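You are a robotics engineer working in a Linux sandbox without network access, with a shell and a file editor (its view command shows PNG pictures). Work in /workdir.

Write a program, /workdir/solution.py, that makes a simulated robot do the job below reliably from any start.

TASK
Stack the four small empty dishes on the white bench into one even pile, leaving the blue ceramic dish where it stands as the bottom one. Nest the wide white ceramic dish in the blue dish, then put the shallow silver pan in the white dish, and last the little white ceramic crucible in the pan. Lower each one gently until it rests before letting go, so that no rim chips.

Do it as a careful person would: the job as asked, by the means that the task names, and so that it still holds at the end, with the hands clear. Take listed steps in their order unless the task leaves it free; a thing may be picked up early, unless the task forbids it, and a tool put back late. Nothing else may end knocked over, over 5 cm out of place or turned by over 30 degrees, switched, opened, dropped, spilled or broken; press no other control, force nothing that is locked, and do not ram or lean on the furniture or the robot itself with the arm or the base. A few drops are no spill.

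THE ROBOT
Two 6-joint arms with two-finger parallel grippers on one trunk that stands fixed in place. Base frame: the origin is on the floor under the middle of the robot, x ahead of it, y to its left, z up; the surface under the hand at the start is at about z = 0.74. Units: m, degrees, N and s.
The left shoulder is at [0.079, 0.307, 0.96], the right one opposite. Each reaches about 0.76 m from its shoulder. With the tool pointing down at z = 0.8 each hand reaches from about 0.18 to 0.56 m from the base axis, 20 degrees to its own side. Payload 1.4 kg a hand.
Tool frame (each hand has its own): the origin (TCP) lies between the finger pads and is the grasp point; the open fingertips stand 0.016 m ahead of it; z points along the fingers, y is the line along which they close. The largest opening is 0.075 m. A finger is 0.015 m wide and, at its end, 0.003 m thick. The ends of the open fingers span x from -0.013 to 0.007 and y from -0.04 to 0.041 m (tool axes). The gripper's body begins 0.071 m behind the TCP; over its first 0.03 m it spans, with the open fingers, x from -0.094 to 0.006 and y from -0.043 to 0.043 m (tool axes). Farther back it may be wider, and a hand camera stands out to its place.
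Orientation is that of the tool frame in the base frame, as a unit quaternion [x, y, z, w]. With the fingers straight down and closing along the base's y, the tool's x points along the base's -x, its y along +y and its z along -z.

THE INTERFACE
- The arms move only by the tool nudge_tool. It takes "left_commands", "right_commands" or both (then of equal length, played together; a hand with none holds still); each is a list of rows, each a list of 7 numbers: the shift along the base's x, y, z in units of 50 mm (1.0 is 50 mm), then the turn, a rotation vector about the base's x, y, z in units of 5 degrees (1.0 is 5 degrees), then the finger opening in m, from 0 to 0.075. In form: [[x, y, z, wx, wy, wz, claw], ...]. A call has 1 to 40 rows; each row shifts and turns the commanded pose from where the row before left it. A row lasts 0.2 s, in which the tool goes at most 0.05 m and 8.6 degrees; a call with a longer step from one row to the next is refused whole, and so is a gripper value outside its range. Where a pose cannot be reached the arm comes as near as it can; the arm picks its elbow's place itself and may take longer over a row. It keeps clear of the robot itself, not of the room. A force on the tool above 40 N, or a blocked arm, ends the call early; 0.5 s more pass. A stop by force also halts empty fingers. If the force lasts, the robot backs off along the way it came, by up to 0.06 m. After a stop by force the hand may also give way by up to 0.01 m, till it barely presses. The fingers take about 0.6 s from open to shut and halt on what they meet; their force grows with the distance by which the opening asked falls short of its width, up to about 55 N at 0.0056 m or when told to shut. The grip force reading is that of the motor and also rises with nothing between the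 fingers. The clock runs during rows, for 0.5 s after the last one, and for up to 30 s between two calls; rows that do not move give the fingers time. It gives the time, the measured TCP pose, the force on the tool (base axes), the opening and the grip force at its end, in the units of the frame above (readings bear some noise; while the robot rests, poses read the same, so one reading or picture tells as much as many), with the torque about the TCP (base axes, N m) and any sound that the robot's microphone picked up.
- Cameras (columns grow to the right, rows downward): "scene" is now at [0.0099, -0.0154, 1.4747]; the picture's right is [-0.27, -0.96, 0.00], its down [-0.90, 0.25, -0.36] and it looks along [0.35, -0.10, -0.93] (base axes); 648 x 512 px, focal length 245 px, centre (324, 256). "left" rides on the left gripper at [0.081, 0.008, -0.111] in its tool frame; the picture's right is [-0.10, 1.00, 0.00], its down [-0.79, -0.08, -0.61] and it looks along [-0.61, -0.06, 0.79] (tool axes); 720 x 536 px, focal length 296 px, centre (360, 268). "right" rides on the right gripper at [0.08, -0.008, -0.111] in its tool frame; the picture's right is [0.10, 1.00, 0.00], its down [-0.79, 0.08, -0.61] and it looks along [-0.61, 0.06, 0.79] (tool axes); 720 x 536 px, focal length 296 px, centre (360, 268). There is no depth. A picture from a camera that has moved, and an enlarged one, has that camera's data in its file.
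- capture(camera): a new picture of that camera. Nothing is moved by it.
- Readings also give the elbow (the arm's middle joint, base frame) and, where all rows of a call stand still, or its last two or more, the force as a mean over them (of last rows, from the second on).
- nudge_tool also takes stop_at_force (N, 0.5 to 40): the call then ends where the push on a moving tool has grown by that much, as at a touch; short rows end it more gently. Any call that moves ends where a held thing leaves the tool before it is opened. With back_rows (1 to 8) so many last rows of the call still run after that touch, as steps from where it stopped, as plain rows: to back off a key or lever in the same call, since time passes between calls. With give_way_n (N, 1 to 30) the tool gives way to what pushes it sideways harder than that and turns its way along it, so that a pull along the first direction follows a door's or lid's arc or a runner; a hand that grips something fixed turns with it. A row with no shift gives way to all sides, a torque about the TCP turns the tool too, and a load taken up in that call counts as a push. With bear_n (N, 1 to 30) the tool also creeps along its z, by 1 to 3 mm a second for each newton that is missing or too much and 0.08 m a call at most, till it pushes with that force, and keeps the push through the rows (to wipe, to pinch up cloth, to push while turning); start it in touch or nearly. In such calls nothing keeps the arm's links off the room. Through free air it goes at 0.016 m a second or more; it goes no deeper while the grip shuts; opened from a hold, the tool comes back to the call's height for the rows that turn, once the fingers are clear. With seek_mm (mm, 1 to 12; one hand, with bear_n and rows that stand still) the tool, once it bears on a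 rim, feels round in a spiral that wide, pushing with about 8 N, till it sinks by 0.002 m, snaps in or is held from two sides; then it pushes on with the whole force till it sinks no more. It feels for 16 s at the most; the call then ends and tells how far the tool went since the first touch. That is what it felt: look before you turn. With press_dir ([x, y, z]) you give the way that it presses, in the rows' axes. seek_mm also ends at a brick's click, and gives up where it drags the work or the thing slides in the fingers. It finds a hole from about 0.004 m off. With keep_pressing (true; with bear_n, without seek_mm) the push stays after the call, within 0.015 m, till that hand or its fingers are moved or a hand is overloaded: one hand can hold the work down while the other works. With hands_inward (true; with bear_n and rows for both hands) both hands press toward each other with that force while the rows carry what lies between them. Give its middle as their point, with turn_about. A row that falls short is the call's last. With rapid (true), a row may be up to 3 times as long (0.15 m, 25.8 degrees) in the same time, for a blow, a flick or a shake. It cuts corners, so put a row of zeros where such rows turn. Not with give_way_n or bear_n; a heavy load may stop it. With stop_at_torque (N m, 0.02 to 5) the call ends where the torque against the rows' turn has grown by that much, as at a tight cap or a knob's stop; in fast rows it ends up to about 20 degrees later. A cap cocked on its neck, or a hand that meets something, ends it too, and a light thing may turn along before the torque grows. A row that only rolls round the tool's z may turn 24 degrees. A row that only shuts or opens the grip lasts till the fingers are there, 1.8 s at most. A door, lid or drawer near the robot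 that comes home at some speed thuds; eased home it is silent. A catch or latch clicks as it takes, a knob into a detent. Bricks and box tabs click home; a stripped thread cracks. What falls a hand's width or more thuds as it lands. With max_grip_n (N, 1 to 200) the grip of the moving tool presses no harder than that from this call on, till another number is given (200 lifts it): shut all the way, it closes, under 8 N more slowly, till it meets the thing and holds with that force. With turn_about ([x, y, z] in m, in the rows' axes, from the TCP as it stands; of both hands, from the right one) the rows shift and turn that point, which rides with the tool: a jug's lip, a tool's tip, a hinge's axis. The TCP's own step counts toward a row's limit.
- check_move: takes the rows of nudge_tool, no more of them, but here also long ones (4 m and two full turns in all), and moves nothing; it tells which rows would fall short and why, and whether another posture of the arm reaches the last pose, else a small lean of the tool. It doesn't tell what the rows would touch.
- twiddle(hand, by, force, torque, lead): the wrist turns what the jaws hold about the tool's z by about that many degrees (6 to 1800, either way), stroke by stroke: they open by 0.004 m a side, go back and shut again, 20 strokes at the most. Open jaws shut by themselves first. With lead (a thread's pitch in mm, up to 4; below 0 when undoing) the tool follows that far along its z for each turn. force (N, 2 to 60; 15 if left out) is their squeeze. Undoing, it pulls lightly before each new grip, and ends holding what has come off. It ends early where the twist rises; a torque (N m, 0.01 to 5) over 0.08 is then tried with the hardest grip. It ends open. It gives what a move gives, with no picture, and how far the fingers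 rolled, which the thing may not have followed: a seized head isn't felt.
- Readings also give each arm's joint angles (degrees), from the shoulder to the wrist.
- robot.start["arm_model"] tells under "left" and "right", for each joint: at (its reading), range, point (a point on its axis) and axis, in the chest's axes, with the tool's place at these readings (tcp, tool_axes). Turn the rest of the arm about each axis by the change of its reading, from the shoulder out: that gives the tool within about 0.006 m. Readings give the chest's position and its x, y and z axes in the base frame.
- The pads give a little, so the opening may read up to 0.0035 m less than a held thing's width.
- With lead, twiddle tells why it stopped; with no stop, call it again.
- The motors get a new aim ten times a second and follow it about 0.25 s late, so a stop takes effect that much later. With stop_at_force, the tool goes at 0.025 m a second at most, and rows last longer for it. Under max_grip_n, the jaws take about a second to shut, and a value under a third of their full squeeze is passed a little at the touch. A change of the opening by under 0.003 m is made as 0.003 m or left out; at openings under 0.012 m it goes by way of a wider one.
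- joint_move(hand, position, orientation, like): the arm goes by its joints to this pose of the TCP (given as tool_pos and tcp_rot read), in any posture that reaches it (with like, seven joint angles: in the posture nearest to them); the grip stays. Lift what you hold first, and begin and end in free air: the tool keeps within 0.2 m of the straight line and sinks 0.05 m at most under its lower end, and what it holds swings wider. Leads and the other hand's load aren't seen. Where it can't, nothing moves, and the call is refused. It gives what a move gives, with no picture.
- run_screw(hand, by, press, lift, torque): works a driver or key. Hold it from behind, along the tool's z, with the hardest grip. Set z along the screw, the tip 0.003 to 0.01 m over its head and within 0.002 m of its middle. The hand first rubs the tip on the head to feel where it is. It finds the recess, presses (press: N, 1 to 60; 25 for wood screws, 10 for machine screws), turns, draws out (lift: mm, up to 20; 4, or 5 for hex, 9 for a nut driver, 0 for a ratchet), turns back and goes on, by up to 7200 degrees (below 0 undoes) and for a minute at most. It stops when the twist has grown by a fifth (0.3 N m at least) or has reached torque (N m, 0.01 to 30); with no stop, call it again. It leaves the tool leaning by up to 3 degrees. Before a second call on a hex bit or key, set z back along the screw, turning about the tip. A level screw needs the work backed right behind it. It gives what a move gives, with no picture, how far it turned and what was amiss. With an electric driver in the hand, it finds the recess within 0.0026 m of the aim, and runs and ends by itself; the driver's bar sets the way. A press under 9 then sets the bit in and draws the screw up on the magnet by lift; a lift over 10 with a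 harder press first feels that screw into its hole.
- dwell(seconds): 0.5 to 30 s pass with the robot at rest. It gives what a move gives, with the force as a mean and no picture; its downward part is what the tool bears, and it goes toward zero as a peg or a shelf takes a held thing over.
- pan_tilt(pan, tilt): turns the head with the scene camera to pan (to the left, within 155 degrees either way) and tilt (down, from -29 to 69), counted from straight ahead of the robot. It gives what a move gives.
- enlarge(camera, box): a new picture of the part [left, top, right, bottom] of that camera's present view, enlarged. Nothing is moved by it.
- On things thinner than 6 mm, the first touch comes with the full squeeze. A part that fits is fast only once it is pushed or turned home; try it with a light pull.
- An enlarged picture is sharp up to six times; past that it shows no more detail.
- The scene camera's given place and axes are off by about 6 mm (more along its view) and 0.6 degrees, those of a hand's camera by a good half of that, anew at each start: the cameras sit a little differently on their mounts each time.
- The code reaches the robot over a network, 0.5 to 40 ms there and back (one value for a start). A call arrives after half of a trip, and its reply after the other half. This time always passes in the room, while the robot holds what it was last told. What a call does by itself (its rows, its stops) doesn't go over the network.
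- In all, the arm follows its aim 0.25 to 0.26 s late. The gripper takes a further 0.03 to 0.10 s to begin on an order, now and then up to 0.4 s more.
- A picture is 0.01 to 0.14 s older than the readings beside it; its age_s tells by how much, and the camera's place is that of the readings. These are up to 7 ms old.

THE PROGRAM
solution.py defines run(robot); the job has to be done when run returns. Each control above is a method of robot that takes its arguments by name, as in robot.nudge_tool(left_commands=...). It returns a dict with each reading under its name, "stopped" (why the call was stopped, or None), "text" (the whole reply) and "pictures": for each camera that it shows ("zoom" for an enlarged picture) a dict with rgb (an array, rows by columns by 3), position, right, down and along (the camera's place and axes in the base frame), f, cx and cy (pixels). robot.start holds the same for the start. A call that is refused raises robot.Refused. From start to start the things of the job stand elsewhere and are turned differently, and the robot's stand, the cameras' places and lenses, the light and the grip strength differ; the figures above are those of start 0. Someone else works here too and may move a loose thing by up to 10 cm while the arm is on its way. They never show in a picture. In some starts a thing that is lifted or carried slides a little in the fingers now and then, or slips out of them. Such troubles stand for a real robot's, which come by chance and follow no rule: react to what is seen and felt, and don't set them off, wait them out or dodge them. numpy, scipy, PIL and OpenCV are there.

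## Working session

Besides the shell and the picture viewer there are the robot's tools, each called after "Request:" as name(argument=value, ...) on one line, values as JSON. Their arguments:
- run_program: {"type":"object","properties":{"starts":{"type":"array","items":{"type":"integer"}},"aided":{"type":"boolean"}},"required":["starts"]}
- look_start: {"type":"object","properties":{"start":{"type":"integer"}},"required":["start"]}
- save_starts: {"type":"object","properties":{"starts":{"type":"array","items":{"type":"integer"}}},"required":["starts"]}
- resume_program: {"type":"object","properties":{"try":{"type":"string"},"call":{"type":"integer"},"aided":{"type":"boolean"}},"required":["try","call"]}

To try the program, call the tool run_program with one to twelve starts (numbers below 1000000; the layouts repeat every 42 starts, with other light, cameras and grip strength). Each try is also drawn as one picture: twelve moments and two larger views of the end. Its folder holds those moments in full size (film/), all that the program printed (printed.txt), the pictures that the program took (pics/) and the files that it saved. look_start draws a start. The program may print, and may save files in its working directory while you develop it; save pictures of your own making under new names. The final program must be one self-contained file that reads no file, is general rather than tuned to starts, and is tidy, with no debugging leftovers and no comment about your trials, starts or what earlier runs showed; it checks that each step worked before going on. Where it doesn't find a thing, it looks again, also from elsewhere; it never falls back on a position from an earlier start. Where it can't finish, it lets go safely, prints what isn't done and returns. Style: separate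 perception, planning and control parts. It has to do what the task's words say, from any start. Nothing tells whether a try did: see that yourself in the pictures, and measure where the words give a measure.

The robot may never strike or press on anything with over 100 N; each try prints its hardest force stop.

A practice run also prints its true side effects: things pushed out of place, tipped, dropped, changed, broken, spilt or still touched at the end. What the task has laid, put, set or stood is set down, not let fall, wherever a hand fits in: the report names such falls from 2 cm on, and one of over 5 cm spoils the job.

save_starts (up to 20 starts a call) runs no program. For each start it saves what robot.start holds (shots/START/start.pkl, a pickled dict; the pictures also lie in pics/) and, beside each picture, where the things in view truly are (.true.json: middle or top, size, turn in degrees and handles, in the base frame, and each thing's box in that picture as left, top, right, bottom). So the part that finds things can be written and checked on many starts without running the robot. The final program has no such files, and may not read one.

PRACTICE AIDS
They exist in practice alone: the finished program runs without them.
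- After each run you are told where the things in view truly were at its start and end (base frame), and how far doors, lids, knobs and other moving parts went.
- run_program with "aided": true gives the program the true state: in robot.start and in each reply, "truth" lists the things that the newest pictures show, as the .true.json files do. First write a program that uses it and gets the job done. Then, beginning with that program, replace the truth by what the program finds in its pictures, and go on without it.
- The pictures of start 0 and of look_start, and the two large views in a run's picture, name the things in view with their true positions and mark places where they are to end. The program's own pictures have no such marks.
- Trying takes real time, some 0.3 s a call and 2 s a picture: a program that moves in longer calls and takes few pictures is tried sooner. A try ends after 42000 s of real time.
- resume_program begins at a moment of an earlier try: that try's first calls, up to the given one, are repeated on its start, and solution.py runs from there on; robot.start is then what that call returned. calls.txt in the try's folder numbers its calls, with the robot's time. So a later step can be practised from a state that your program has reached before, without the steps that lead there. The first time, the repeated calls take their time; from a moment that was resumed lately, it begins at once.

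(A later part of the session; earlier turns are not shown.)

```bash
cd /workdir; cat src/c_survey.py src/d_plan.py
```

```text
def bench_grid(step, height=BENCH):
    """Points over the part of the bench that the arms can reach, as rows (x) by columns (y)."""
    xs, ys = np.meshgrid(np.arange(0.26, 0.78, step), np.arange(-0.8, 0.8, step), indexing='ij')
    return np.stack([xs, ys, np.full_like(xs, height)], -1)


def ring_peaks(view, shape, keep=4, step=0.0015):
    """The places on the whole bench where the picture shows most of a rim of this size."""
    plane = bench_grid(step, BENCH + shape.height)
    plane = plane[:, view.shows(view.project(plane)).any(0)]
    colours, shown = view.colours(plane), view.shows(view.project(plane))
    total = np.zeros(shown.shape, np.float32)
    for edge in shape.edges[:2]:
        slope_x, slope_y = np.gradient(cv2.GaussianBlur(colours @ np.float32(edge.tint), (0, 0), 0.7))
        for x, y, _ in spokes(UP, 40):
            votes = np.float32(squash(-2.5 * (slope_x * x + slope_y * y)) * shown)
            inward = np.float32([[1, 0, -y * edge.radius / step], [0, 1, -x * edge.radius / step]])
            total += edge.weight * cv2.warpAffine(votes, inward, votes.shape[::-1])
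    peaks = np.argwhere(total == ndimage.maximum_filter(total, 9))
    return [Dish(shape, plane[tuple(peak)], UP) for peak in peaks[np.argsort(-total[tuple(peaks.T)])[:keep]]]


def colour_of_bench(view):
    grid = bench_grid(0.004)
    middle = (np.abs(grid[..., 0] - 0.48) < 0.06) & (np.abs(grid[..., 1]) < 0.4) & view.shows(view.project(grid))
    return np.median(view.colours(grid)[middle], 0)


def tone(view, points, bench_colour):
    """The median colour at these points, as a share of the bench's."""
    return np.median(view.colours(points.reshape(1, -1, 3))[0], 0) / bench_colour


def wall_is_blue(view, dish, bench_colour, outside):
    """Whether the near wall is blue on its outside, or else the far wall on its inside."""
    shape, radial = dish.shape, spokes(dish.axis, 72)
    facing = radial @ unit((view.eye - dish.centre) * [1, 1, 0])
    radial = radial[facing > 0.7] if outside else radial[facing < -0.7]
    shares = np.array([0.55, 0.65, 0.75] if outside else [0.25, 0.35, 0.45])[:, None, None]
    wall = dish.centre + radial * (shape.radius + (shape.foot - shape.radius) * shares)
    red, _, blue = tone(view, wall - dish.axis * shape.height * shares, bench_colour)
    return blue > 1.1 * red


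def has_its_colour(view, dish, bench_colour):
    shape = dish.shape
    rings = np.concatenate([spokes(dish.axis, 24) * share for share in (0.3, 0.6, 0.85)])
    colour = tone(view, dish.centre + shape.radius * rings, bench_colour)
    if shape in (BLUE, WHITE) and wall_is_blue(view, dish, bench_colour, False) != (shape is BLUE):
        return False
    return shape.shade[0] < colour.mean() < shape.shade[1] and (shape is BLUE or colour.max() < 1.3 * colour.min())


def sanding_tables(view, bench_colour):
    """The sander's table, if it shows: it juts out over the bench from under a pink disc in a black guard."""
    grid, ring = bench_grid(0.004, BENCH + 0.213)[50:], spokes(heading(0), 24)
    inner, outer, guard = (view.colours(grid[:, :, None] + radius * ring[ring[:, 2] > -0.3]) / bench_colour
                           for radius in (0.04, 0.064, 0.08))
    red, green, blue = np.moveaxis(np.concatenate([inner, outer], 2), -1, 0)
    pink = np.clip((red - green - np.abs(green - blue)) / 0.1, 0, 1).mean(2)
    score = ndimage.gaussian_filter(pink - guard.mean((2, 3)), 1)
    disc = grid.reshape(-1, 3)[score.argmax()]
    return [Block(disc + [-0.152, -0.082, -0.05], disc + [0.1, 0.082, -0.02])] if score.max() > 0.25 else []


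class Survey:
    """What the head camera shows: the even part of the pile, the loose dishes, the open bench and the fixtures."""
    STEP = 0.002

    def __init__(self, wide, close_ups, hand_views=()):
        self.wide, self.close_ups, self.hand_views = wide, close_ups, hand_views
        self.grid, self.bench_colour = bench_grid(self.STEP), colour_of_bench(wide)
        self.pile, self.loose = [], {}
        for shape in PILE:
            self._add(shape)
        self.room = self._open_bench()
        self.back = self._back_line()
        self.blocks = sanding_tables(wide, self.bench_colour)

    def dishes(self, but=None):
        return [dish for dish in (*self.pile, *self.loose.values()) if dish.shape is not but]

    def over_pile(self, dish):
        return apart(dish.centre, self.pile[0].centre) < BLUE.radius

    def _close_up(self, point):
        return min(self.close_ups, key=lambda view: abs(view.project(point)[0] - view.rgb.shape[1] / 2))

    def _on_bench(self, shape, by_hand=False):
        """The best fit of a dish that stands on the bench, or None."""
        found = []
        for view in self.hand_views if by_hand else self.close_ups:
            bench_colour = colour_of_bench(view) if by_hand else self.bench_colour
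            for peak in ring_peaks(view, shape):
                dish = refine(view, peak, self.dishes(), lean=0.1 if by_hand else 0.02)
                if dish.score > shape.sure + 0.04 * by_hand and has_its_colour(view, dish, bench_colour):
                    centre = dish.centre if by_hand else view.at_height(dish.centre, BENCH + shape.height)
                    found.append(replace(standing(shape, centre), score=dish.score))
        found = [dish for dish in found if all(other.distance(dish.sole()) > shape.foot / 2 for other in self.dishes())]
        return max(found, key=lambda dish: dish.score, default=None)

    def _in_pile(self, shape):
        """The fit of a dish in the top of the pile, or None."""
        seat = self.pile[-1].seat_for(shape)
        view = self._close_up(seat.centre)
        dish = locate(view, seat, 0.012 if shape is PAN else 0.024, self.pile[1:], lean=0.05)
        if not (dish.sure() and has_its_colour(view, dish, self.bench_colour)):
            return None
        return replace(dish, centre=view.at_height(dish.centre, seat.centre[2]))

    def _blue_under(self, white):
        """The blue dish, if its wall shows under the white dish; else None."""
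        view = self._close_up(white.centre)
        blue = standing(BLUE, view.at_height(white.centre, BENCH + BLUE.height + WHITE.seat))
        return blue if wall_is_blue(view, blue, self.bench_colour, True) else None

    def _add(self, shape):
        if shape is BLUE:
            blue = self._on_bench(BLUE)
            white = None if blue else self._on_bench(WHITE)
            blue = blue or (white and self._blue_under(white)) or self._on_bench(BLUE, by_hand=True)
            if not blue:
                raise Unseen('the blue dish is not in sight')
            self.pile.append(blue)
            return
        nested = self._in_pile(shape) if self.pile[-1].shape is PILE[PILE.index(shape) - 1] else None
        dish = max(filter(None, (nested, self._on_bench(shape))), key=lambda fit: fit.score, default=None)
        dish = dish or self._on_bench(shape, by_hand=True)
        if dish and dish is nested and self._is_even(dish):
            self.pile.append(replace(dish, axis=UP))
        elif dish:
            self.loose[shape] = dish

    def _is_even(self, dish):
        return dish.tilt() < 1.5 * dish.shape.askew and apart(dish.centre, self.pile[:2][-1].centre) < 0.012

    def _open_bench(self):
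        """For each cell of the grid, how far it is from the bench's edges and from fixtures."""
        plain = np.zeros(self.grid.shape[:2], bool)
        for view in self.close_ups:
            logs = np.log(view.colours(self.grid) + 10)
            steep = [np.abs(ndimage.gaussian_filter(logs.mean(-1), blur, order=order))
                     for blur, order in (((0.8, 4), (1, 0)), ((4, 0.8), (0, 1)))]
            like_bench = np.abs(logs - np.log(self.bench_colour + 10)).max(-1) < 0.5
            plain |= view.shows(view.project(self.grid)) & like_bench & (np.maximum(*steep) < 0.022)
        for dish in self.dishes():
            plain |= dish.hides(self.wide.eye, self.grid.reshape(-1, 3), 0.012).reshape(plain.shape)
        plain |= ndimage.binary_fill_holes(plain)
        room = ndimage.distance_transform_edt(np.pad(plain, 1))[1:-1, 1:-1] * self.STEP
        labels, _ = ndimage.label(room > 0.02)
        return room * (labels > 0) * np.isin(labels, [labels[self._cell(dish.centre)] for dish in self.dishes()])

    def _back_line(self):
        """For each column of the grid, where fixtures begin; notches from shadows and bays behind dishes left out."""
        back = np.where(self.room.any(0), ((self.grid[..., 0] + 0.012) * (self.room > 0)).max(0), 1.0)
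        return ndimage.grey_opening(ndimage.grey_closing(back, int(0.08 / self.STEP)), int(0.16 / self.STEP))

    def room_at(self, points):
        return self.room[self._cell(points)]

    def fixture_gap(self, points):
        """How far the nearest of these points stays from what stands behind the open bench or hangs over it."""
        before_back = self.back[self._cell(points)[1]] - points[:, 0]
        return np.min([before_back, *(block.distance(points) for block in self.blocks)])

    def _cell(self, points):
        cells = np.rint((points - self.grid[0, 0])[..., :2] / self.STEP).astype(int)
        return tuple(np.clip(cells, 0, np.array(self.grid.shape[:2]) - 1).T)

    def free_spots(self, radius, but=None):
        """Points of the bench with this much clear bench all round, and how much they have."""
        spots = self.grid[::12, ::12].reshape(-1, 3)
        room = np.min([self.room_at(spots), *(dish.distance(spots) for dish in self.dishes(but))], 0)
        return spots[room > radius], room[room > radius]


# ------------------------------------------------------------------ planning

HOVER = 0.07    # height over a grip pose from which a dish is first looked at
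CLEAR = 0.025   # room under a dish that is being carried
AZIMUTHS = np.radians(np.arange(-108, 109, 12))


class Kinematics:
    """The geometry of an arm, from the robot's own model."""

    def __init__(self, model, chest):
        self.real = [k for k, axis in enumerate(model['axis']) if np.linalg.norm(axis) > 0.5]
        self.rest = np.radians(model['at'])[self.real]
        self.low, self.high = np.radians(model['range'])[self.real].T
        self.pivots = np.array(model['point'])[self.real] + chest
        self.axes = np.array([unit(model['axis'][k]) for k in self.real])
        self.place = np.array(model['tcp']) + chest
        self.turn = Rotation.from_matrix(np.array(model['tool_axes']).T).as_matrix()

    def forward(self, angles):
        """The tool's place and turn, and the Jacobian."""
        turn, shift, pivots, axes = np.eye(3), np.zeros(3), [], []
        for pivot, axis, angle in zip(self.pivots, self.axes, angles - self.rest):
            pivots.append(turn @ pivot + shift)
            axes.append(turn @ axis)
            turn = turn @ turn_by(axis * angle)
            shift = pivots[-1] - turn @ pivot
        place = turn @ self.place + shift
        return place, turn @ self.turn, np.r_[np.cross(axes, place - np.array(pivots)).T, np.array(axes).T]

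    def solve(self, place, turn, angles):
        """The joint angles for a pose, found from the given ones on; None if it is out of reach."""
        weights = np.array([1, 1, 1, 0.2, 0.2, 0.2])
        for _ in range(25):
            now, turned, jacobian = self.forward(angles)
            miss, jacobian = weights * np.r_[place - now, turn_vector(turn @ turned.T)], weights[:, None] * jacobian
            if np.linalg.norm(miss) < 2e-4:
                return angles
            step = jacobian.T @ np.linalg.solve(jacobian @ jacobian.T + 1e-4 * np.eye(6), miss)
            angles = np.clip(angles + step * min(1, 0.6 / np.abs(step).max()), self.low + 0.02, self.high - 0.02)
        return None

    def slack(self, poses):
        """The least angle by which a joint stays off its limit over these poses; -1 if one is out of reach."""
        angles, least = self.rest, np.inf
        for place, turn in poses:
            angles = self.solve(place, turn, angles)
            if angles is None:
                return -1
            least = min(least, (angles - self.low).min(), (self.high - angles).min())
        return least

    def route(self, angles, poses, step):
        """Joint angles along straight lines through the poses; None if a part is out of reach."""
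        path = []
        for place, turn in poses:
            start, turned, _ = self.forward(angles)
            twist = turn_vector(turn @ turned.T)
            count = int(np.ceil(max(np.linalg.norm(place - start) / step, np.linalg.norm(twist) / (4 * step), 1)))
            for share in np.arange(1, count + 1) / count:
                angles = self.solve(start + share * (place - start), turn_by(share * twist) @ turned, angles)
                if angles is None:
                    return None
                path.append(angles)
        return path

    def gate(self, place):
        """A place in free air between the shoulder and this one, by way of which the hand comes and goes."""
        out = unit((place - self.pivots[0]) * [1, 1, 0])
        return self.pivots[0] * [1, 1, 0] + 0.3 * out + (BENCH + 0.19) * UP


def frame(axis, toward):
    side = unit(np.cross(axis, toward))
    return np.c_[np.cross(side, axis), side, axis]


@dataclass(frozen=True, eq=False)
class Grip:
    """A dish in tool axes, and the direction in tool axes that the hand comes along, seen from above."""
    dish: Dish
    outward: np.ndarray
    merit: float = 1.0

    def pose(self, dish, azimuth):
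        """The tool pose that makes the gripped dish coincide with this one."""
        turn = frame(dish.axis, heading(azimuth)) @ frame(self.dish.axis, self.outward).T
        return dish.centre - turn @ self.dish.centre, turn

    def raised(self, height, place, turn):
        """The pose that is higher by so much; a hand that holds its dish whole draws back along its fingers."""
        way = UP if self.dish.shape.flare else turn[:, 2] / turn[2, 2]
        return place + height * way, turn

    def azimuth(self, turn):
        x, y, _ = turn @ self.outward
        return np.arctan2(y, x)


def grips_for(shape):
    """Wide dishes are pinched by the near wall, with the camera to either side.

    The crucible is taken whole; a hand that leans more reaches farther, but sees less of it.
    """
    grips = []
    if shape.flare:
        sin, cos = np.sin(shape.flare), np.cos(shape.flare)
        for side in (1, -1):
            outward, up = np.array([0, side * cos, sin]), np.array([0, side * sin, -cos])
            wall = TIP_MID - [0, 0, shape.grip_depth]
            grips.append(Grip(Dish(shape, wall + (shape.radius - shape.wall / 2) * outward, up), outward))
    else:
        for lean, merit in zip(np.radians([18, 28, 38]), (1.0, 0.9, 0.6)):
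            outward, up = np.array([-np.cos(lean), 0, np.sin(lean)]), np.array([-np.sin(lean), 0, -np.cos(lean)])
            grips.append(Grip(Dish(shape, TIP + shape.grip_depth * up, up), outward, merit))
    return grips


def stance(body, grip, dish, survey):
    """The merit and the azimuth of the best way to have this grip on the dish; no merit if there is none."""
    hand = hand_points(dish.shape.open_to)
    others = [other for other in survey.dishes(but=dish.shape) if apart(other.centre, dish.centre) > 0.04]
    best = 0.0, None
    for azimuth in AZIMUTHS:
        place, turn = grip.pose(dish, azimuth)
        poses = [grip.raised(height, place, turn) for height in (0, CLEAR, HOVER)]
        clear = min([0.03, *(other.distance(place + hand @ turn.T).min() for other in others)])
        if clear < 0.003:
            continue
        slack = body.slack([poses[0], poses[-1], (place + 0.06 * UP + 0.015 * heading(azimuth), turn)])
        gap = min(0.02, *(survey.fixture_gap(at + hand @ turn.T) for at, _ in poses))
        ahead = 1 - 0.3 * azimuth ** 2 if abs(azimuth) < np.radians(61) else 0.2
        merit = np.clip(slack / np.radians(40), 0, 1) ** 1.5 * ahead * clear / 0.03 * np.exp((gap - 0.02) / 0.01)
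        if slack > np.radians(5) and merit > best[0]:
            best = merit, azimuth
    return best


@dataclass(frozen=True, eq=False)
class Transfer:
    """One hand's part: take the dish from one azimuth and set it down at the goal from another."""
    merit: float
    side: str
    grip: Grip
    dish: Dish
    take_from: float
    goal: Dish
    put_from: float
    base: Dish = None  # the dish of the pile that the goal is measured from; None on the bench


def transfers(bodies, dish, goal, survey):
    """All the ways in which one hand can take the dish to the goal."""
    found = []
    for side, body in bodies.items():
        for grip in grips_for(dish.shape):
            take, take_from = stance(body, grip, dish, survey)
            put, put_from = stance(body, grip, goal, survey) if take else (0, None)
            if put:
                found.append(Transfer(grip.merit * take * put, side, grip, dish, take_from, goal, put_from))
    return found


def plan_transfer(bodies, survey, shape, mishaps):
    """The next transfer of a dish: into the pile, or to where the other hand can take it on much better.

    Ways that have gone wrong count for less; mishaps tells how often, by shape and hand.
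    """
    def best_of(start, end):
        ways = [replace(way, merit=way.merit * 0.8 ** mishaps[shape, way.side])
                for way in transfers(bodies, start, end, survey)]
        return max(ways, key=lambda way: way.merit, default=None)

    dish = survey.loose[shape]
    base = survey.pile[0] if shape is WHITE else replace(survey.pile[1], shape=NEST)
    goal = survey.pile[-1].seat_for(shape)
    direct = best_of(dish, goal)
    to_beat = 2 * direct.merit if direct else 0.0
    if to_beat < 0.6:
        spots, room = survey.free_spots(shape.radius + 0.03, but=shape)
        stretch = np.max([apart(spots, body.pivots[0]) for body in bodies.values()], 0)
        for spot in spots[np.argsort(stretch - np.minimum(room, shape.radius + 0.06))[:6]]:
            halt = standing(shape, spot)
            first = best_of(dish, halt)
            second = first and best_of(halt, goal)
            if second and first.merit * second.merit > to_beat:
                return first
    if not direct:
        raise Trouble(f'no hand can take the {shape.name} to the pile')
    return replace(direct, base=base)


def carry_way(survey, grip, start, start_azimuth, end, end_azimuth):
    """A dish and its azimuth along a way low over the open bench, and over the other dishes where it meets them."""
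    shape, shares = start.shape, np.linspace(0, 1, max(int(apart(start.centre, end.centre) / 0.02), 2) + 1)[1:]
    hand = hand_points(shape.open_to)

    def bowed(inward):
        way = start.centre + shares[:, None] * (end.centre - start.centre)
        way[:-1, 0] -= inward * np.sqrt(np.sin(np.pi * shares[:-1]))
        way[:-1, 2] = min(start.centre[2], end.centre[2])
        for other in survey.dishes(but=shape):
            gap = np.maximum(apart(way, other.centre) - other.shape.radius - shape.radius - 0.03, 0)
            way[:-1, 2] = np.maximum(way[:, 2], other.centre[2] + CLEAR + shape.height - gap)[:-1]
        return [(Dish(shape, point, UP), start_azimuth + share * (end_azimuth - start_azimuth))
                for point, share in zip(way, shares)]

    def room(dish, azimuth):
        place, turn = grip.pose(dish, azimuth)
        return min(survey.room_at(dish.centre) - shape.radius, survey.fixture_gap(place + hand @ turn.T), 0.03)

    return max(map(bowed, (0, 0.02, 0.04)), key=lambda way: sum(room(*stage) for stage in way))
```

```bash
cd /workdir; sed -n 1,260p src/e_ctl.py
```

```text
# ------------------------------------------------------------------- control

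class Link:
    """The robot's controls and its newest readings."""

    def __init__(self, robot):
        self.robot, self.readings = robot, robot.start

    def call(self, name, **arguments):
        try:
            reply = getattr(self.robot, name)(**arguments)
        except self.robot.Refused as refusal:
            raise Trouble(f'{name} was refused: {refusal}') from None
        if 'left_tool_pos' in reply:
            self.readings = reply
        return reply

    def enlarge(self, camera, box):
        return View(self.call('enlarge', camera=camera, box=box)['pictures']['zoom'])


class Arm:
    """One soft arm with its gripper and camera.

    A joint only follows once its aim leads by more than its friction, it rests a
    little off its aim, and it sags under a load; all three are made up for. The read
    turn of the hand is off by some degrees; level is the correction, taken from
    dishes that are known to stand flat.
    """
    STIFFNESS = np.array([80.0, 80.0, 80.0, 10.0, 10.0, 10.0])
    FRICTION = np.radians([0.2, 0.72, 0.36, 0.3, 0.24, 0.25])
    LEAST_STEP = np.radians([0.07, 0.07, 0.1, 0.15, 0.2, 0.3])
    LOST = np.radians(3.5)  # a joint that is farther from its aim than this no longer has that aim
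    SWING = np.radians(4)   # the most that a big joint turns in a row; faster links run on through their play
    DOWN = np.diag([-1.0, 1.0, -1.0])

    def __init__(self, link, side):
        start = link.readings
        self.link, self.side = link, side
        self.body = Kinematics(start['arm_model'][side], np.array(start['chest position']))
        self.home = np.array([0.2, 0.45 if side == 'left' else -0.45, 1.0])
        self.level = np.eye(3)
        self.offset = np.zeros(6)
        self.opening = min(self.read('width'), 0.075)
        self.grip = None
        self.aim = self.sent = self.joints()
        place, turn = self.pose()
        self.lens = View(start['pictures'][side])
        self.lens.eye, self.lens.axes = (self.lens.eye - place) @ turn, self.lens.axes @ turn
        self.calibrated = False

    def read(self, name):
        return self.link.readings[f'{self.side}_{name}']

    def joints(self):
        """The joint angles, sharpened by the finer reading of the tool's place."""
        angles = np.radians(self.read('joint angles'))[self.body.real]
        place, _, jacobian = self.body.forward(angles)
        rows = jacobian[:3]
        return angles + rows.T @ np.linalg.solve(rows @ rows.T + 0.01 * np.eye(3), self.read('tool_pos') - place)

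    def pose(self):
        return np.array(self.read('tool_pos')), self.level @ Rotation.from_quat(self.read('tcp_rot')).as_matrix()

    def holding(self):
        return self.grip.dish.carried_by(*self.pose())

    def pose_for(self, goal, azimuth):
        """The pose that puts the held dish at the goal, tipped toward the robot if the reach calls for it."""
        for lean in np.radians([0, 3, 6, 10, 14]):
            place, turn = self.grip.pose(goal.tipped(turn_by(lean * np.cross(heading(azimuth), UP))), azimuth)
            if self.body.slack([(place, self.level.T @ turn)]) > np.radians(12):
                break
        return place, turn

    def block_ahead(self):
        """The room just beyond the body of the hand, where something must be if the hand has run into a fixture."""
        place, turn = self.pose()
        hand = place + hand_points(self.opening) @ turn.T
        low, high = hand.min(0), hand.max(0)
        return Block(np.array([high[0] - 0.01, low[1], place[2] + 0.04]), np.array([1.0, high[1], place[2] + 0.15]))

    def _sag(self, angles):
        if self.grip is None:
            return 0.0
        _, turn, jacobian = self.body.forward(angles)
        lift = self.grip.dish.shape.load * UP
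        return jacobian.T @ np.r_[lift, np.cross(turn @ self.grip.dish.centre, lift)] / self.STIFFNESS

    def _resume_here(self):
        """Take it that the arm's command is where the arm now is."""
        self.aim = self.joints()
        self.sent = self.aim + self._sag(self.aim)

    def _play(self, path, **options):
        rows, sent = [], [self.sent, *(angles + self._sag(angles) for angles in path)]
        poses = [self.body.forward(angles)[:2] for angles in sent]
        for (start, turned), (place, turn), swing in zip(poses, poses[1:], np.abs(np.diff(sent, axis=0))):
            twist = np.degrees(turn_vector(turn @ turned.T))
            count = int(max(np.linalg.norm(place - start) / 0.048, np.linalg.norm(twist) / 8.4,
                            swing[:3].max() / self.SWING)) + 1
            rows += [np.r_[(place - start) / 0.05 / count, twist / 5 / count, self.opening].tolist()] * count
        for first in range(0, len(rows), 40):
            reply = self.link.call('nudge_tool', **{f'{self.side}_commands': rows[first:first + 40]}, **options)
            if reply['stopped']:
                self._resume_here()
                kind = Trouble if 'held thing' in reply['stopped'] else Blocked
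                raise kind(f'the {self.side} arm stopped: {reply["stopped"]}')
        self.aim, self.sent = path[-1], sent[-1]

    def travel(self, poses, step=0.03):
        """Go through the poses along straight lines, to within a centimetre or so."""
        path = self.body.route(self.aim, [(place, self.level.T @ turn) for place, turn in poses], step)
        if path is None:
            raise Trouble(f'a way is out of reach of the {self.side} arm')
        self._play(path)
        if np.abs(self.aim - self.joints()).max() > self.LOST:
            self.offset = np.zeros(6)
            self._resume_here()

    def creep(self, place, turn, step=0.01, learn=True):
        """Make a short move from where the arm has got to, leading each joint by its friction."""
        now = self.joints()
        goal = self.body.solve(place, self.level.T @ turn, now)
        if goal is None:
            raise Trouble(f'a pose is out of reach of the {self.side} arm')
        change = goal - now
        moving = np.abs(change) > self.LEAST_STEP
        first = np.where(moving, now + self.offset + np.sign(change) * self.FRICTION, self.aim)
        count = int(max(np.linalg.norm(place - self.pose()[0]) / step, np.abs(change).max() / 0.06)) + 1
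        self._play([first + moving * change * share for share in np.linspace(0, 1, count + 1)])
        if learn:
            self.offset = np.clip(self.offset + 0.5 * moving * (goal - self.joints()), -0.04, 0.04)

    def settle(self, place, turn, within=0.0012, step=0.01, may_touch=False):
        """Creep until the hand is there. Where it may touch something, it tries less hard and learns nothing."""
        offset = self.offset
        for attempt in range(2 if may_touch else 3):
            self.creep(place, turn, step)
            miss = np.linalg.norm(self.pose()[0] - place)
            if miss < within or (attempt and miss > 0.015):
                break
        if may_touch or miss > 0.015:
            self.offset = offset
        if miss > 0.015:
            raise Blocked(f'something holds up the {self.side} hand')

    def shift(self, by, step=0.005):
        place, turn = self.pose()
        self.creep(place + by, turn, step, learn=False)

    def set_fingers(self, opening, rows=4, **options):
        self.opening = opening
        self._play([self.aim] * rows, **options)

    def relax(self):
        """Neither press nor carry any more."""
        self.grip = None
        self._play([self.joints() + self.offset] * 2)

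    def go_home(self):
        place, turn = self.pose()
        if np.linalg.norm(place - self.home) < 0.03:
            return
        self.level, gate = np.eye(3), self.body.gate(place)
        way_out = [(place - 0.035 * turn[:, 2], turn), (gate, turn)] if place[2] < gate[2] else []
        if self.body.route(self.aim, [*way_out, (self.home, self.DOWN)], 0.03):
            self.travel([*way_out, (self.home, self.DOWN)])
            return
        angles = self.body.solve(self.home, self.DOWN, self.body.rest)
        like = np.zeros(len(self.read('joint angles')))
        like[self.body.real] = np.degrees(angles)
        self.link.call('joint_move', hand=self.side, position=self.home.tolist(), like=like.tolist(),
                       orientation=Rotation.from_matrix(self.DOWN).as_quat().tolist())
        self.aim = self.sent = angles

    def view(self, points):
        """An enlarged picture of these points from the hand camera, with the fingers marked as in the way."""
        place, turn = self.pose()
        view = self.link.enlarge(self.side, self.lens.box_around((points - place) @ turn, 12))
        view.eye, view.axes = place + turn @ self.lens.eye, self.lens.axes @ turn.T
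        recess = 0.007 if self.grip and not self.grip.dish.shape.flare else 0.0  # a rim shows in front of the pads
        view.block(place + gripper_parts(self.read('width') + recess) @ turn.T)
        return view

    def look_over_bench(self, aside):
        """A picture of this hand's half of the bench from high over its front edge."""
        self.opening = 0.02
        place = np.array([0.32, np.sign(self.home[1]) * aside, BENCH + 0.22])
        self.travel([(place, turn_by(np.radians([0, -10, 0])) @ self.DOWN)])
        return self.view(np.array([[x, place[1] + y, BENCH] for x in (0.3, 0.7) for y in (-0.35, 0.35)]))

    def level_by(self, dish):
        """Correct the hand's turn so that this dish stands flat, and give the dish as it then is."""
        place, correction = self.pose()[0], turn_onto(dish.axis, UP)
        self.level = correction @ self.level
        return replace(dish, centre=place + correction @ (dish.centre - place), axis=UP)

    def pose_before(self, spot):
        """A pose in which the camera sees the fingertips against this spot."""
        out = unit((spot - self.body.pivots[0]) * [1, 1, 0])
        turn = frame(UP, out) @ turn_by(np.radians([0, -15, 0])) @ self.DOWN
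        return spot - turn @ (TIP + 0.11 * unit(TIP - self.lens.eye)), turn

    def calibrate(self, spot):
        """Find where the camera sits from the fingertips, seen against a clear spot of the bench."""
        place, turn = self.pose_before(spot)
        self.opening = 0.06
        self.travel([(self.body.gate(place), turn), (place, turn)])
        sightings = []
        for opening in (0.06, 0.02):
            self.set_fingers(opening)
            place, turn = self.pose()
            view = self.view(place + (TIP + [[0, -0.05, 0.015], [0, 0.05, -0.03]]) @ turn.T)
            sightings.append((self.read('width'), find_fingertips(view, place, turn, self.read('width'))))
        sightings = [sighting for sighting in sightings if sighting[1] is not None]
        eye = eye_from_fingertips(sightings) if sightings else None
        if eye is not None and np.linalg.norm(eye - self.lens.eye) < 0.012:
            self.lens.eye, self.calibrated = eye, True


class Job:
    ROUNDS = 14

    def __init__(self, robot):
        self.link = Link(robot)
        self.arms = {side: Arm(self.link, side) for side in ('left', 'right')}
        self.mishaps = Counter()
        self.felt = {shape: [] for shape in PILE}  # what the hand has run into at work on each dish
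        self.placed = ()  # the dishes that the next survey should show in the pile
        self.survey = None

    def run(self):
        search = False
        for attempt in range(self.ROUNDS + 1):
            try:
                self.look_around(attempt, search)
                if len(self.survey.pile) == len(PILE) or attempt == self.ROUNDS:
                    break
                self.advance(PILE[len(self.survey.pile)])
                search = False
            except Trouble as trouble:
                print(f'Looking again: {trouble}.')
                search = isinstance(trouble, Unseen)
        stacked = len(self.survey.pile) if self.survey else 1
        missing = ', '.join(shape.name for shape in PILE[stacked:])
        print(f'Not done, not in the pile: {missing}.' if missing else 'The four dishes are in one even pile.')

    def look_around(self, attempt, search):
        """Take the hands out of the way and survey the bench; a search uses wider head turns and the hand cameras."""
        hand_views = []
        for arm in self.arms.values():
            arm.go_home()
            if search:
                hand_views.append(arm.look_over_bench((0.15, 0.35)[attempt % 2]))
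                arm.go_home()
        self.link.call('pan_tilt', pan=(0, 1, -1)[attempt % 3] * (15 if search else 6), tilt=48 if search else 55)
        wide = View(self.link.call('capture', camera='scene')['pictures']['scene'])
```

```bash
cd /workdir; sed -n 261,520p src/e_ctl.py; cat debug.py; cat mkdrop.sh drop.py; cat ed.py
```

```text
        patch = np.array([[x, y, BENCH] for x in (0.3, 0.72) for y in (-0.27, 0.27)])
        close_ups = [self.link.enlarge('scene', wide.box_around(patch + [0, y, 0], 0)) for y in (0.42, 0, -0.42)]
        self.survey = Survey(wide, close_ups, hand_views)

    def advance(self, shape):
        """Take the next dish into the pile, or hand it over by way of the bench."""
        doubted, self.placed = shape in self.placed, ()
        if doubted or shape not in self.survey.loose:
            raise Unseen(f'the {shape.name} does not show {"in the pile" if doubted else "anywhere"}')
        if self.survey.over_pile(self.survey.loose[shape]) and len(self.survey.dishes()) < len(PILE):
            raise Unseen(f'another dish may lie in the {shape.name}')
        self.survey.blocks += self.felt[shape]
        plan = plan_transfer({side: arm.body for side, arm in self.arms.items()}, self.survey, shape, self.mishaps)
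        arm = self.arms[plan.side]
        self.calibrate(arm)
        try:
            origin = self.reach_for(arm, plan)
        except Blocked:
            self.felt[shape].append(arm.block_ahead())
            raise
        try:
            self.take(arm, plan, origin)
            if plan.base is None:
                return self.put_on_bench(arm, plan.goal, plan.put_from)
            base = self.put_in_pile(arm, plan)
            self.placed = PILE[:PILE.index(shape) + 1]
            if shape is PAN:
                self.centre_pan(arm, base)
        except Trouble as trouble:
            self.mishaps[shape, plan.side] += 1
            if isinstance(trouble, Blocked):
                self.felt[shape].append(arm.block_ahead())
            self.give_up(arm, plan, origin)
            raise

    def calibrate(self, arm):
        """Calibrate the hand's camera over an open spot near its shoulder; try other spots if that fails."""
        spots, room = self.survey.free_spots(0.05)
        if arm.calibrated or not len(spots):
            return
        gaps = [self.survey.fixture_gap(place + hand_points(0.06) @ turn.T)
                for place, turn in map(arm.pose_before, spots)]
        stretch = apart(spots, arm.body.pivots[0] + [0.42, 0, 0])
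        cost = stretch - 5 * np.minimum(room, 0.09) - 20 * np.minimum(gaps, 0.045)
        for _ in range(3):
            spot = spots[cost.argmin()]
            arm.calibrate(spot)
            if arm.calibrated:
                return
            cost += apart(spots, spot) < 0.08

    @staticmethod
    def sight(arm, guess, span):
        """Measure a loose dish with the hand camera."""
        view = arm.view(np.r_[guess.bounds(span), [arm.pose()[0]]])
        dish = locate(view, guess, span)
        if not (dish.likely() if np.linalg.norm(dish.centre - guess.centre) < 0.008 else dish.sure()):
            raise Trouble(f'the {guess.shape.name} is not where it was')
        return arm.level_by(dish) if guess.tilt() < 0.01 else dish

    @staticmethod
    def sight_held(arm, around=(), others=(), anew=False):
        """Measure how the dish sits in the fingers; gives the picture, which also shows the points around."""
        place, turn = arm.pose()
        view = arm.view(np.array([*arm.holding().bounds(0.015), place, *around]))
        held = locate(view, arm.holding(), 0.015, lean=0.2) if anew else recheck(view, arm.holding(), others)
        if not held.likely():
            raise Trouble(f'the {held.shape.name} is not in the fingers')
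        arm.grip = replace(arm.grip, dish=held.seen_from(place, turn))
        view.block([held.bounds(0)])
        return view

    def find_base(self, arm, guess):
        base = locate(self.sight_held(arm, guess.bounds(0.035), anew=True), guess, 0.035)
        if not base.sure():
            raise Trouble('the pile is not where it was')
        return arm.level_by(base)

    def follow_base(self, arm, base):
        base = follow(self.sight_held(arm, base.bounds(0.012), [base.moved(0.002 * UP)]), base)
        if not base.likely():
            raise Trouble('the pile is lost from sight')
        return arm.level_by(base)

    @staticmethod
    def sight_pan(arm, base):
        """Measure the pile and the pan that lies in it."""
        view = arm.view(np.r_[base.bounds(0.012), [arm.pose()[0]]])
        base = follow(view, base)
        pan = locate(view, base.seat_for(PAN), 0.012, [base], lean=0.05)
        if not (base.likely() and pan.likely()):
            raise Trouble('the pan does not show in the pile')
        return base, pan

    def reach_for(self, arm, plan):
        """Bring the open fingers round the dish, looking on the way; gives the dish as the hand sees it."""
        shape = plan.dish.shape
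        place, turn = plan.grip.pose(plan.dish, plan.take_from)
        arm.opening = shape.open_to
        hover = plan.grip.raised(HOVER, place, turn)
        arm.travel([(arm.body.gate(place), turn), hover])
        if np.linalg.norm(arm.pose()[0] - hover[0]) > 0.025:
            raise Blocked(f'the hand does not get over the {shape.name}')
        dish = self.sight(arm, plan.dish, 0.036)
        for _ in range(4):
            place, turn = plan.grip.pose(dish, plan.take_from)
            arm.settle(place - (shape.grip_depth + 0.018) * turn[:, 2], turn, 0.003)
            before, dish = dish, self.sight(arm, dish, 0.012)
            if apart(before.centre, dish.centre) < 0.005:
                return dish
        raise Trouble(f'the {shape.name} does not keep still')

    def take(self, arm, plan, dish):
        """Put the fingers round the dish or its wall, close them, and lift it a little."""
        shape = dish.shape
        entry = np.array([0, 0, -0.0025]) + 0.0015 * plan.grip.outward if shape.flare else np.zeros(3)
        for _ in range(5):
            place, turn = plan.grip.pose(dish, plan.take_from)
            arm.settle(place + turn @ entry, turn, 0.002, 0.006, may_touch=True)
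            dish = self.sight(arm, dish, 0.008)
            place, turn = arm.pose()
            miss = (plan.grip.pose(dish, plan.take_from)[0] - place) @ turn + entry
            if (np.abs(miss[:2]) < [0.005, 0.0035]).all() and -0.005 < miss[2] < 0.0015 + 0.05 * shape.grip_depth:
                break
            if miss[2] > 0.003:
                arm.settle(place + turn @ (miss - [0, 0, miss[2] + 0.006]), turn, 0.002, may_touch=True)
        else:
            raise Blocked(f'the fingers do not get round the {shape.name}')
        if shape.flare:
            arm.opening = 0.012
            arm.shift(turn @ (miss - entry), 0.001)
        arm.set_fingers(0.0, 7, max_grip_n=shape.squeeze)
        arm.grip = replace(plan.grip, dish=dish.seen_from(*arm.pose()))
        arm.settle(*plan.grip.raised(CLEAR, *arm.pose()), 0.005, 0.005)
        self.sight_held(arm, anew=True)

    def carry(self, arm, end, azimuth):
        way = carry_way(self.survey, arm.grip, arm.holding(), arm.grip.azimuth(arm.pose()[1]), end, azimuth)
        arm.travel([arm.pose_for(*stage) for stage in way], 0.021)

    def put_on_bench(self, arm, goal, azimuth):
        self.carry(arm, goal.moved(CLEAR * UP), azimuth)
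        arm.settle(*arm.pose_for(goal.moved(CLEAR * UP), azimuth), 0.003)
        self.lower(arm, goal, azimuth, 0.018)
        self.release(arm)

    def put_in_pile(self, arm, plan):
        """Centre the dish over the pile by sight, let it down till it rests there, and let go."""
        shape, base, azimuth = plan.dish.shape, plan.base, plan.put_from
        depth, aside = plan.goal.centre[2] - base.centre[2], shape.aside * heading(azimuth)

        def over_base(height):
            return Dish(shape, base.centre + height * UP + aside, UP)

        off_camera = -arm.grip.pose(plan.goal, azimuth)[1][:, 0] * [0.025, 0.025, 0] * bool(shape.flare)
        self.carry(arm, over_base(shape.height + CLEAR).moved(off_camera), azimuth)
        base = self.find_base(arm, base)
        for height, within in ((shape.height + 0.02, 0.005), (shape.height + 0.008, 0.002), (depth + 0.013, 0.002)):
            for _ in range(3):
                arm.settle(*arm.pose_for(over_base(height), azimuth), 0.6 * within, 0.005, height < shape.height)
                base = self.follow_base(arm, base)
                held = arm.holding()
                if apart(held.sole(), over_base(height).sole()) < within and held.tilt() < shape.askew / 2:
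                    break
        allowance = np.zeros(3)
        for tolerance in np.array([0.0028, 0.0035, 0.0045, 0.007]) + shape.aside / 2:
            self.lower(arm, over_base(depth).moved(allowance), azimuth, 0.003)
            base = self.follow_base(arm, base)
            held = arm.holding()
            miss = held.sole() - over_base(depth).sole()
            if np.hypot(*miss[:2]) < tolerance and miss[2] < 0.0028 + tolerance / 4 and held.tilt() < shape.askew:
                self.release(arm)
                return base
            allowance = np.clip(allowance - 0.5 * miss * [1, 1, 0], -0.004, 0.004)
            arm.shift(0.008 * UP)
            arm.settle(*arm.pose_for(over_base(depth + 0.013).moved(allowance), azimuth), may_touch=True)
            base = self.follow_base(arm, base)
        raise Blocked(f'the {shape.name} does not go down into its seat')

    def centre_pan(self, arm, base):
        """Slide the pan to the middle with the fingertips; the outer finger had no room to set it down there."""
        turn = arm.pose()[1]
        base, pan = self.sight_pan(arm, base)
        if apart(base.centre, pan.centre) < 0.003:
            return
        way = unit((base.centre - pan.centre) * [1, 1, 0])
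        for height in (0.008, -0.005):
            arm.settle(pan.centre + 0.026 * way + height * UP - turn @ TIP_MID, turn, 0.002, 0.006, height < 0)
            base, pan = self.sight_pan(arm, base)
        for _ in range(6):
            miss, tips = base.centre - pan.centre, arm.pose()[0] + turn @ TIP_MID
            if miss @ way < 0.0015:
                break
            arm.shift(np.r_[miss[:2], pan.centre[2] - 0.005 - tips[2]], 0.002)
            base, pan = self.sight_pan(arm, base)
        arm.shift(0.02 * UP - 0.012 * way)

    @staticmethod
    def lower(arm, goal, azimuth, doubt):
        """Let the dish down in small steps until the hand no longer follows; the goal's height is known to doubt.

        A soft arm that bears on something slides outward, so the steps below the goal go inward as well.
        """
        step, outward = min(0.003, doubt / 2), unit((goal.centre - arm.body.pivots[0]) * [1, 1, 0])
        stalls = 0
        for height in (doubt + 0.004, *np.arange(doubt, -doubt - 0.008, -step)):
            before = arm.holding().sole()[2]
            shift = height * UP + 0.8 * np.clip(height, -0.003, 0) * outward
            arm.creep(*arm.pose_for(goal.moved(shift), azimuth), 0.002, learn=False)
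            above = arm.holding().sole()[2] - goal.sole()[2]
            stalls = stalls + 1 if before - arm.holding().sole()[2] < step / 2 else 0
            expected = above < 0.002 and doubt < 0.005
            if stalls >= (1 if expected else 2) and above - height > (0.002 if expected else 0.004):
                return
        raise Trouble(f'the {goal.shape.name} does not come to rest')

    def release(self, arm):
        grip, width = arm.grip, arm.read('width')
        arm.relax()
        for more in (0, 0.004, 0.008):
            arm.set_fingers(min(width + grip.dish.shape.let_go_by + more, 0.075), 5)
            if arm.read('grip_force') < 2:
                break
        self.back_out(arm)

    @staticmethod
    def back_out(arm):
        """Draw the fingers back along their length."""
        arm.shift(-0.035 * arm.pose()[1][:, 2], 0.004)

    def give_up(self, arm, plan, origin):
        """Free the hand: what it still holds is set down where it came from, else on a free spot, else right below."""
        shape, spots = origin.shape, self.survey.free_spots(origin.shape.radius + 0.02, but=origin.shape)[0]
        spots = [standing(shape, spot) for spot in spots[np.argsort(apart(spots, origin.centre - [0.1, 0, 0]))[:1]]]
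        for goal in (*([] if self.survey.over_pile(plan.dish) else [origin]), *spots, None):
            if arm.grip is None or arm.read('width') < 0.0008:
                arm.grip = None
                return self.back_out(arm)
            with suppress(Trouble):
                if goal is None:
                    return self.put_below(arm)
                arm.shift(0.015 * UP)
                return self.put_on_bench(arm, goal, plan.take_from)
        self.release(arm)

    def put_below(self, arm):
        held = arm.holding()
        doubt = (held.sole()[2] - BENCH + 0.02) / 2
        self.lower(arm, held.moved(-doubt * UP), arm.grip.azimuth(arm.pose()[1]), doubt)
        self.release(arm)


def run(robot):
    Job(robot).run()


# ---- debug wrapper
import pickle, traceback
np.set_printoptions(precision=1, suppress=True, linewidth=220)
D = dict(n=0, truth={}, log=[], job=None, lines=[], brief=[])
NAMES = {'rinsing dish': BLUE, 'etching dish': WHITE, 'weighing pan': PAN, 'crucible': CRUCIBLE}
def say(*a, brief=False):
    line = f"{D['n']:3d} " + ' '.join(str(x) for x in a); D['lines'].append(line)
    if brief: D['brief'].append(line)
_print = print
def print(*a): say(*a, brief=True)
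def draw(view, dishes):
    img = view.rgb.astype(np.uint8)[:, :, ::-1].copy()
    img[view.blocked] = img[view.blocked] // 4 * 3 + np.uint8([0, 25, 40])
    for d in dishes:
        for e, col in zip(d.shape.edges, [(0, 0, 255), (0, 160, 0), (255, 0, 255), (0, 140, 255), (255, 100, 0)]):
            _, uv, _, seen = outline(view, d, e, [o for o in dishes if o is not d], 60)
            for p in uv[seen & view.shows(uv)]:
                cv2.circle(img, tuple(np.rint(p * 16).astype(int)), 18, col, -1, cv2.LINE_AA, 4)
    return img
def tr(shape):
    shape = WHITE if shape is NEST else shape
    t = next((D['truth'].get(n) for n, s in NAMES.items() if s is shape), None)
    return '' if not t else f"T{np.array(t['centre'])*1000} foot {t['foot_top_z'][0]} tilt {t['tilt']}"
def wrap(cls, name):
    def deco(f):
        old = getattr(cls, name); setattr(cls, name, lambda *a, **k: f(old, *a, **k))
    return deco
@wrap(Link, 'call')
def _(old, self, name, **k):
    D['n'] += 1; r = old(self, name, **k)
    for t in r.get('truth', []): D['truth'][t['name']] = t
    if r.get('stopped'): say('STOP', r['stopped'])
    D['log'].append(dict(kind='call', n=D['n'], name=name, args=k, text=r.get('text', '')[:1500] if name != 'enlarge' else ''))
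    if 'ound' in r.get('text', ''): say('SOUND', [l for l in r['text'].split('\n') if 'ound' in l], brief=True)
    return r
_locate = locate
def locate(view, guess, span, others=(), lean=0.1):
    d = _locate(view, guess, span, others, lean)
    cv2.imwrite(f"f{D['n']:03d}_{d.shape.name[:3]}.jpg", draw(view, [d, *others]), [cv2.IMWRITE_JPEG_QUALITY, 88])
    D['log'].append(dict(kind='locate', n=D['n'], eye=view.eye, axes=view.axes, name=d.shape.name, guess=(guess.centre, guess.axis), span=span, lean=lean, fit=(d.centre, d.axis, d.score), others=[(o.shape.name, o.centre, o.axis) for o in others], truth={n: D['truth'].get(n) for n in NAMES}, f=view.focal, middle=view.middle, blocked=np.packbits(view.blocked)))
    say('  fit', d.shape.name[:5], f'{d.score:.2f}', d.centre * 1000, 'moved', (d.centre - guess.centre) * 1000, 'tilt', np.degrees(d.axis[:2]), tr(d.shape))
    return d
@wrap(Arm, 'creep')
def _(old, self, place, turn, *a, **k):
    q0 = self.joints(); old(self, place, turn, *a, **k); p, R = self.pose()
    D['log'].append(dict(kind='creep', n=D['n'], side=self.side, q0=q0, q=self.joints(), aim=self.aim, sent=self.sent, held=self.grip and self.grip.dish.shape.name, sag=self._sag(self.aim)))
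    say('    creep z', f'{p[2]*1000:.1f}', 'err', (p - place) * 1000, np.degrees(turn_vector(R @ turn.T)), 'F', self.read('ft_force'), 'w', self.read('width'))
@wrap(Arm, 'travel')
def _(old, self, *a, **k):
    old(self, *a, **k); say('    travel lead', np.degrees(self.aim - self.joints()), 'q', np.degrees(self.joints()).round().astype(int), 'off', np.degrees(self.offset))
@wrap(Arm, 'calibrate')
def _(old, self, spot):
    e = self.lens.eye; old(self, spot); say('calibrate', self.side, spot * 1000, self.calibrated, (self.lens.eye - e) * 1000, brief=not self.calibrated)
@wrap(Arm, 'set_fingers')
def _(old, self, *a, **k):
    old(self, *a, **k); say('  fingers', a, self.read('width'), self.read('grip_force'))
def true_of(shape):
    shape = WHITE if shape is NEST else shape
    t = next((D['truth'].get(n) for n, s in NAMES.items() if s is shape), None)
    return t and (np.array(t['centre']) + [0, 0, shape.height / 2]) * 1000
def _rel(old, self, arm, *a, **k):
    r = old(self, arm, *a, **k); g = arm.grip.dish; rel = (arm.holding().centre - r.centre) * 1000
    T = true_of(g.shape) - true_of(r.shape) if D['truth'] else None
    D['log'].append(dict(kind='rel', n=D['n'], name=g.shape.name, rel=rel, true=T))
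    say('  held', g.centre * 1000, np.degrees(np.arcsin(g.axis[:2])), 'level', np.degrees(turn_vector(arm.level)), f'rel {rel} true {T}'); return r
wrap(Job, 'find_base')(_rel); wrap(Job, 'follow_base')(_rel)
_follow = follow
def follow(view, guess):
    d = _follow(view, guess)
    cv2.imwrite(f"f{D['n']:03d}_{d.shape.name[:3]}.jpg", draw(view, [d]), [cv2.IMWRITE_JPEG_QUALITY, 88])
    say('  follow', d.shape.name[:5], f'{d.score:.2f}', 'moved', (d.centre - guess.centre) * 1000); return d
_sp = Job.sight_pan
def sight_pan(arm, base):
    b, p = _sp(arm, base); T = true_of(PAN) - true_of(WHITE) if D['truth'] else None
    say('  panlook', f'{b.score:.2f} {p.score:.2f}', 'rel', (p.centre - b.centre) * 1000, 'true', T, 'tips', (arm.pose()[0] + arm.pose()[1] @ TIP_MID - p.centre) * 1000); return b, p
Job.sight_pan = staticmethod(sight_pan)
@wrap(Job, 'release')
def _(old, self, arm):
    say('RELEASE', arm.grip.dish.shape.name, tr(arm.grip.dish.shape)); old(self, arm)
@wrap(Job, 'look_around')
def _(old, self, *a):
    old(self, *a); s = self.survey
    say('SURVEY pile', len(s.pile))
    for d in s.dishes(): say('   ', d.shape.name[:5], f'{d.score:.2f}', d.centre * 1000, f'{np.degrees(d.tilt()):.1f}', tr(d.shape))
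_tone = tone
def tone(view, points, bc):
    c = _tone(view, points, bc); D['log'].append(dict(kind='tone', n=D['n'], at=points.reshape(-1, 3).mean(0), count=points.size // 3, c=c)); return c
_plan = plan_transfer
def plan_transfer(*a):
    p = _plan(*a); say('PLAN', p.dish.shape.name, p.side, f'{p.merit:.2f}', np.degrees(np.arcsin(p.grip.dish.axis[:2])), np.degrees([p.take_from, p.put_from]), 'RELAY %s' % (p.goal.centre * 1000) if p.base is None else '', brief=p.base is None); return p
_run = run
def run(robot):
    try: _run(robot)
    except Exception: say(traceback.format_exc(), brief=True)
    finally:
        if D['truth']: say('END off', *(np.round((true_of(s) - true_of(BLUE))).astype(int) for s in PILE[1:]), brief=True)
        open('log.txt', 'w').write('\n'.join(D['lines']) + '\n'); pickle.dump(D['log'], open('log.pkl', 'wb')); _print('\n'.join(D['brief']))
_run2 = run
def run(robot):
    if 'left' not in robot.start.get('pictures', {}):
        robot.start['pictures'] = {s: robot.capture(camera=s)['pictures'][s] for s in ('left', 'right')}
    _run2(robot)
#!/bin/sh
cd /workdir; ./build.sh; sed "s/\[SHAPES\]/[$1]/; s/lo=LO/lo=$2/; s/hi=HI/hi=$3/" drop.py >> solution.py


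# ---- induced drop
import random, os
DROP = dict(shapes=[SHAPES], lo=LO, hi=HI, armed=False)
rnd = random.Random(os.urandom(8))
@wrap(Job, 'carry')
def _(old, self, arm, *a):
    DROP['armed'] = arm.grip.dish.shape in DROP['shapes'] and arm
    try: old(self, arm, *a)
    finally: DROP['armed'] = False
@wrap(Link, 'call')
def _(old, self, name, **k):
    arm = DROP['armed']
    if not arm: return old(self, name, **k)
    shape = arm.grip.dish.shape; DROP['armed'] = False; DROP['shapes'].remove(shape)
    key = f'{arm.side}_commands'; rows = k[key]; n = int(len(rows) * rnd.uniform(DROP['lo'], DROP['hi']))
    rows = [list(r) for r in rows[:n + 2]]
    for r in rows[n:]: r[6] = 0.075 if shape is CRUCIBLE else 0.02
    old(self, name, **{key: rows}); old(self, name, **{key: [[0] * 6 + [rows[-1][6]]] * 3})
    r = old(self, name, **{key: [[0, 0, .3, 0, 0, 0, rows[-1][6]]] * 2 + [[0] * 7] * 4}); old(self, 'capture', camera='scene')
    say('DROP', shape.name, n, len(k[key]), tr(shape), 'blue', true_of(BLUE), brief=True)
    r['stopped'] = 'the held thing left'; return r
def sub(p,a,b,n=1):
    s=open(p).read(); assert a in s,(p,a); open(p,'w').write(s.replace(a,b,n))
def between(p,a,b,new):
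    s=open(p).read(); i=s.index(a); j=s.index(b,i); open(p,'w').write(s[:i]+new+s[j:])
A,B,C,P,E=['/workdir/src/%s.py'%f for f in('a_head','b_perc','c_survey','d_plan','e_ctl')]
```

```bash
cd /workdir; cat t9.py; echo ----; cat t28.py; echo ----; cat t27.py; echo ---; cat brief.sh; ls runs | awk -F_ '{print $1}' | sort | uniq -c | tail -12; ls runs/027_start1006 | head -20; du -sh runs
```

```text
exec(open('main.py').read())
import sys,glob
from io_ import load
np.set_printoptions(precision=2,suppress=True,linewidth=200)
def views(run):
    for f in sorted(glob.glob(f'runs/{run}/pics/*_scene.png'))[1:]:
        n=int(f.split('/')[-1][:3]); yield n,View(load(f)),[View(load(f'runs/{run}/pics/{n+k:03d}_zoom')) for k in(1,2,3)]
if __name__=="__main__":
  for n,w,cs in list(views(sys.argv[1]))[int(sys.argv[2]):int(sys.argv[3])]:
    S=Survey.__new__(Survey); S.wide,S.close_ups=w,cs; S.grid=bench_grid(S.STEP); S.pile=[];S.loose={}
    m=S.grid[(np.abs(S.grid[..., 0] - 0.48) < 0.06) & (np.abs(S.grid[..., 1]) < 0.4)]; S.bench_colour=np.median(w.colours(m[None])[0],0)
    print(n)
    for sh in(BLUE,WHITE):
        res=[]
        for k,v in enumerate(cs):
            for p in ring_peaks(v,sh):
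                d=refine(v,p,lean=.02)
                if d.score>.35:
                    rings=np.concatenate([spokes(d.axis,24)*s for s in(.3,.6,.85)]); b=standing(BLUE,v.at_height(d.centre,BENCH+.055)); r=spokes(UP,72); near=r[r@unit((v.eye-b.centre)*[1,1,0])>.7]
                    print('  ',sh.name[:3],k,round(d.score,2),d.centre,np.array(tone(v,d.centre+sh.radius*rings,S.bench_colour)),'wall',np.array([tone(v,b.centre+near*(.0598-.0098*t)-UP*.04*t,S.bench_colour)[1] for t in(0,.25,.5,.75)]))
----
from t9 import *
exec(open('debug.py').read().split('def tr(')[0].replace('def print(*a): say(*a, brief=True)',''))
np.set_printoptions(precision=1,suppress=True)
L=np.array([[0.10,1.0,0.0],[-0.79,0.08,-0.61],[-0.61,0.06,0.79]]); u,_,w=np.linalg.svd(L); L=u@w
ims=[]; g=grips_for(CRUCIBLE)[2].dish
for f in ['090','094','097','107']:
    v=View(load(f'runs/027_start1006/pics/{f}_zoom'))
    turn=v.axes.T@L; place=v.eye-turn@np.array([.08,-.008,-.111])
    v.block(place+gripper_parts(.064 if f=='090' else .0445)@turn.T)
    G=g.carried_by(place,turn)
    fits=[refine(v,s,lean=.2) for s in (G,*candidates(v,G,.015))]
    print(f,'nominal',g.centre*1000,np.degrees(np.arcsin(g.axis[:2])))
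    for h in fits: t=h.seen_from(place,turn); print('   ',round(h.score,2),t.centre*1000,np.degrees(np.arcsin(t.axis[:2])))
    h=locate(v,G,.015,lean=.2); g=h.seen_from(place,turn)
    im=draw(v,[h]); b=v.box_around(h.bounds(.008),0); im=im[b[1]:b[3],b[0]:b[2]]; ims.append(cv2.resize(im,(300,330)))
cv2.imwrite('/tmp/m.png',np.hstack(ims))
----
import sys; sys.argv=['x','0','0']
exec(open('t8.py').read())
d=pickle.load(open('shots/3/start.pkl','rb')); B={h:Kinematics(d['arm_model'][h],np.array(d['chest position'])) for h in('left','right')}
for pile in([.548,-.226],[.45,-.3],[.53,.04],[.59,-.1]):
  line=''
  for a in range(0,360,45):
    T={'rinsing dish':pile,'etching dish':pile,'weighing pan':pile,'crucible':np.r_[pile,0]+.082*heading(np.radians(a))}
    s=S(T,np.array([.735,.395,.953]))
    for sh in (WHITE,PAN): s.pile.append(s.pile[-1].seat_for(sh)); del s.loose[sh]
    try: p=plan_transfer(B,s,CRUCIBLE,Counter()); line+=f"{a}: {p.side[0]} {p.merit:.2f} {np.degrees(np.arcsin(p.grip.dish.axis[:2])).sum():+3.0f} {np.degrees(p.take_from):+3.0f}{np.degrees(p.put_from):+4.0f}{'R' if p.base is None else ''} | "
    except Trouble: line+=f'{a}: none | '
  print(line)
---
#!/bin/sh
# brief.sh run from to : log without creeps and survey rows
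awk -v a=$2 -v b=$3 '$1>=a && $1<=b' runs/$1/log.txt | grep -v -E "$4^\s*[0-9]+     (blue|white|pan|cruci) " | sed -E 's/ +/ /g; s/\[ /[/g; s/ \]/]/g' | cut -c1-170
      6 019
     10 020
      1 021
     12 022
      3 023
     10 024
     12 025
      6 026
     12 027
      1 028
      1 029
      1 030
calls.txt
film
film.png
pics
printed.txt
solution.py
3.8G	runs
```

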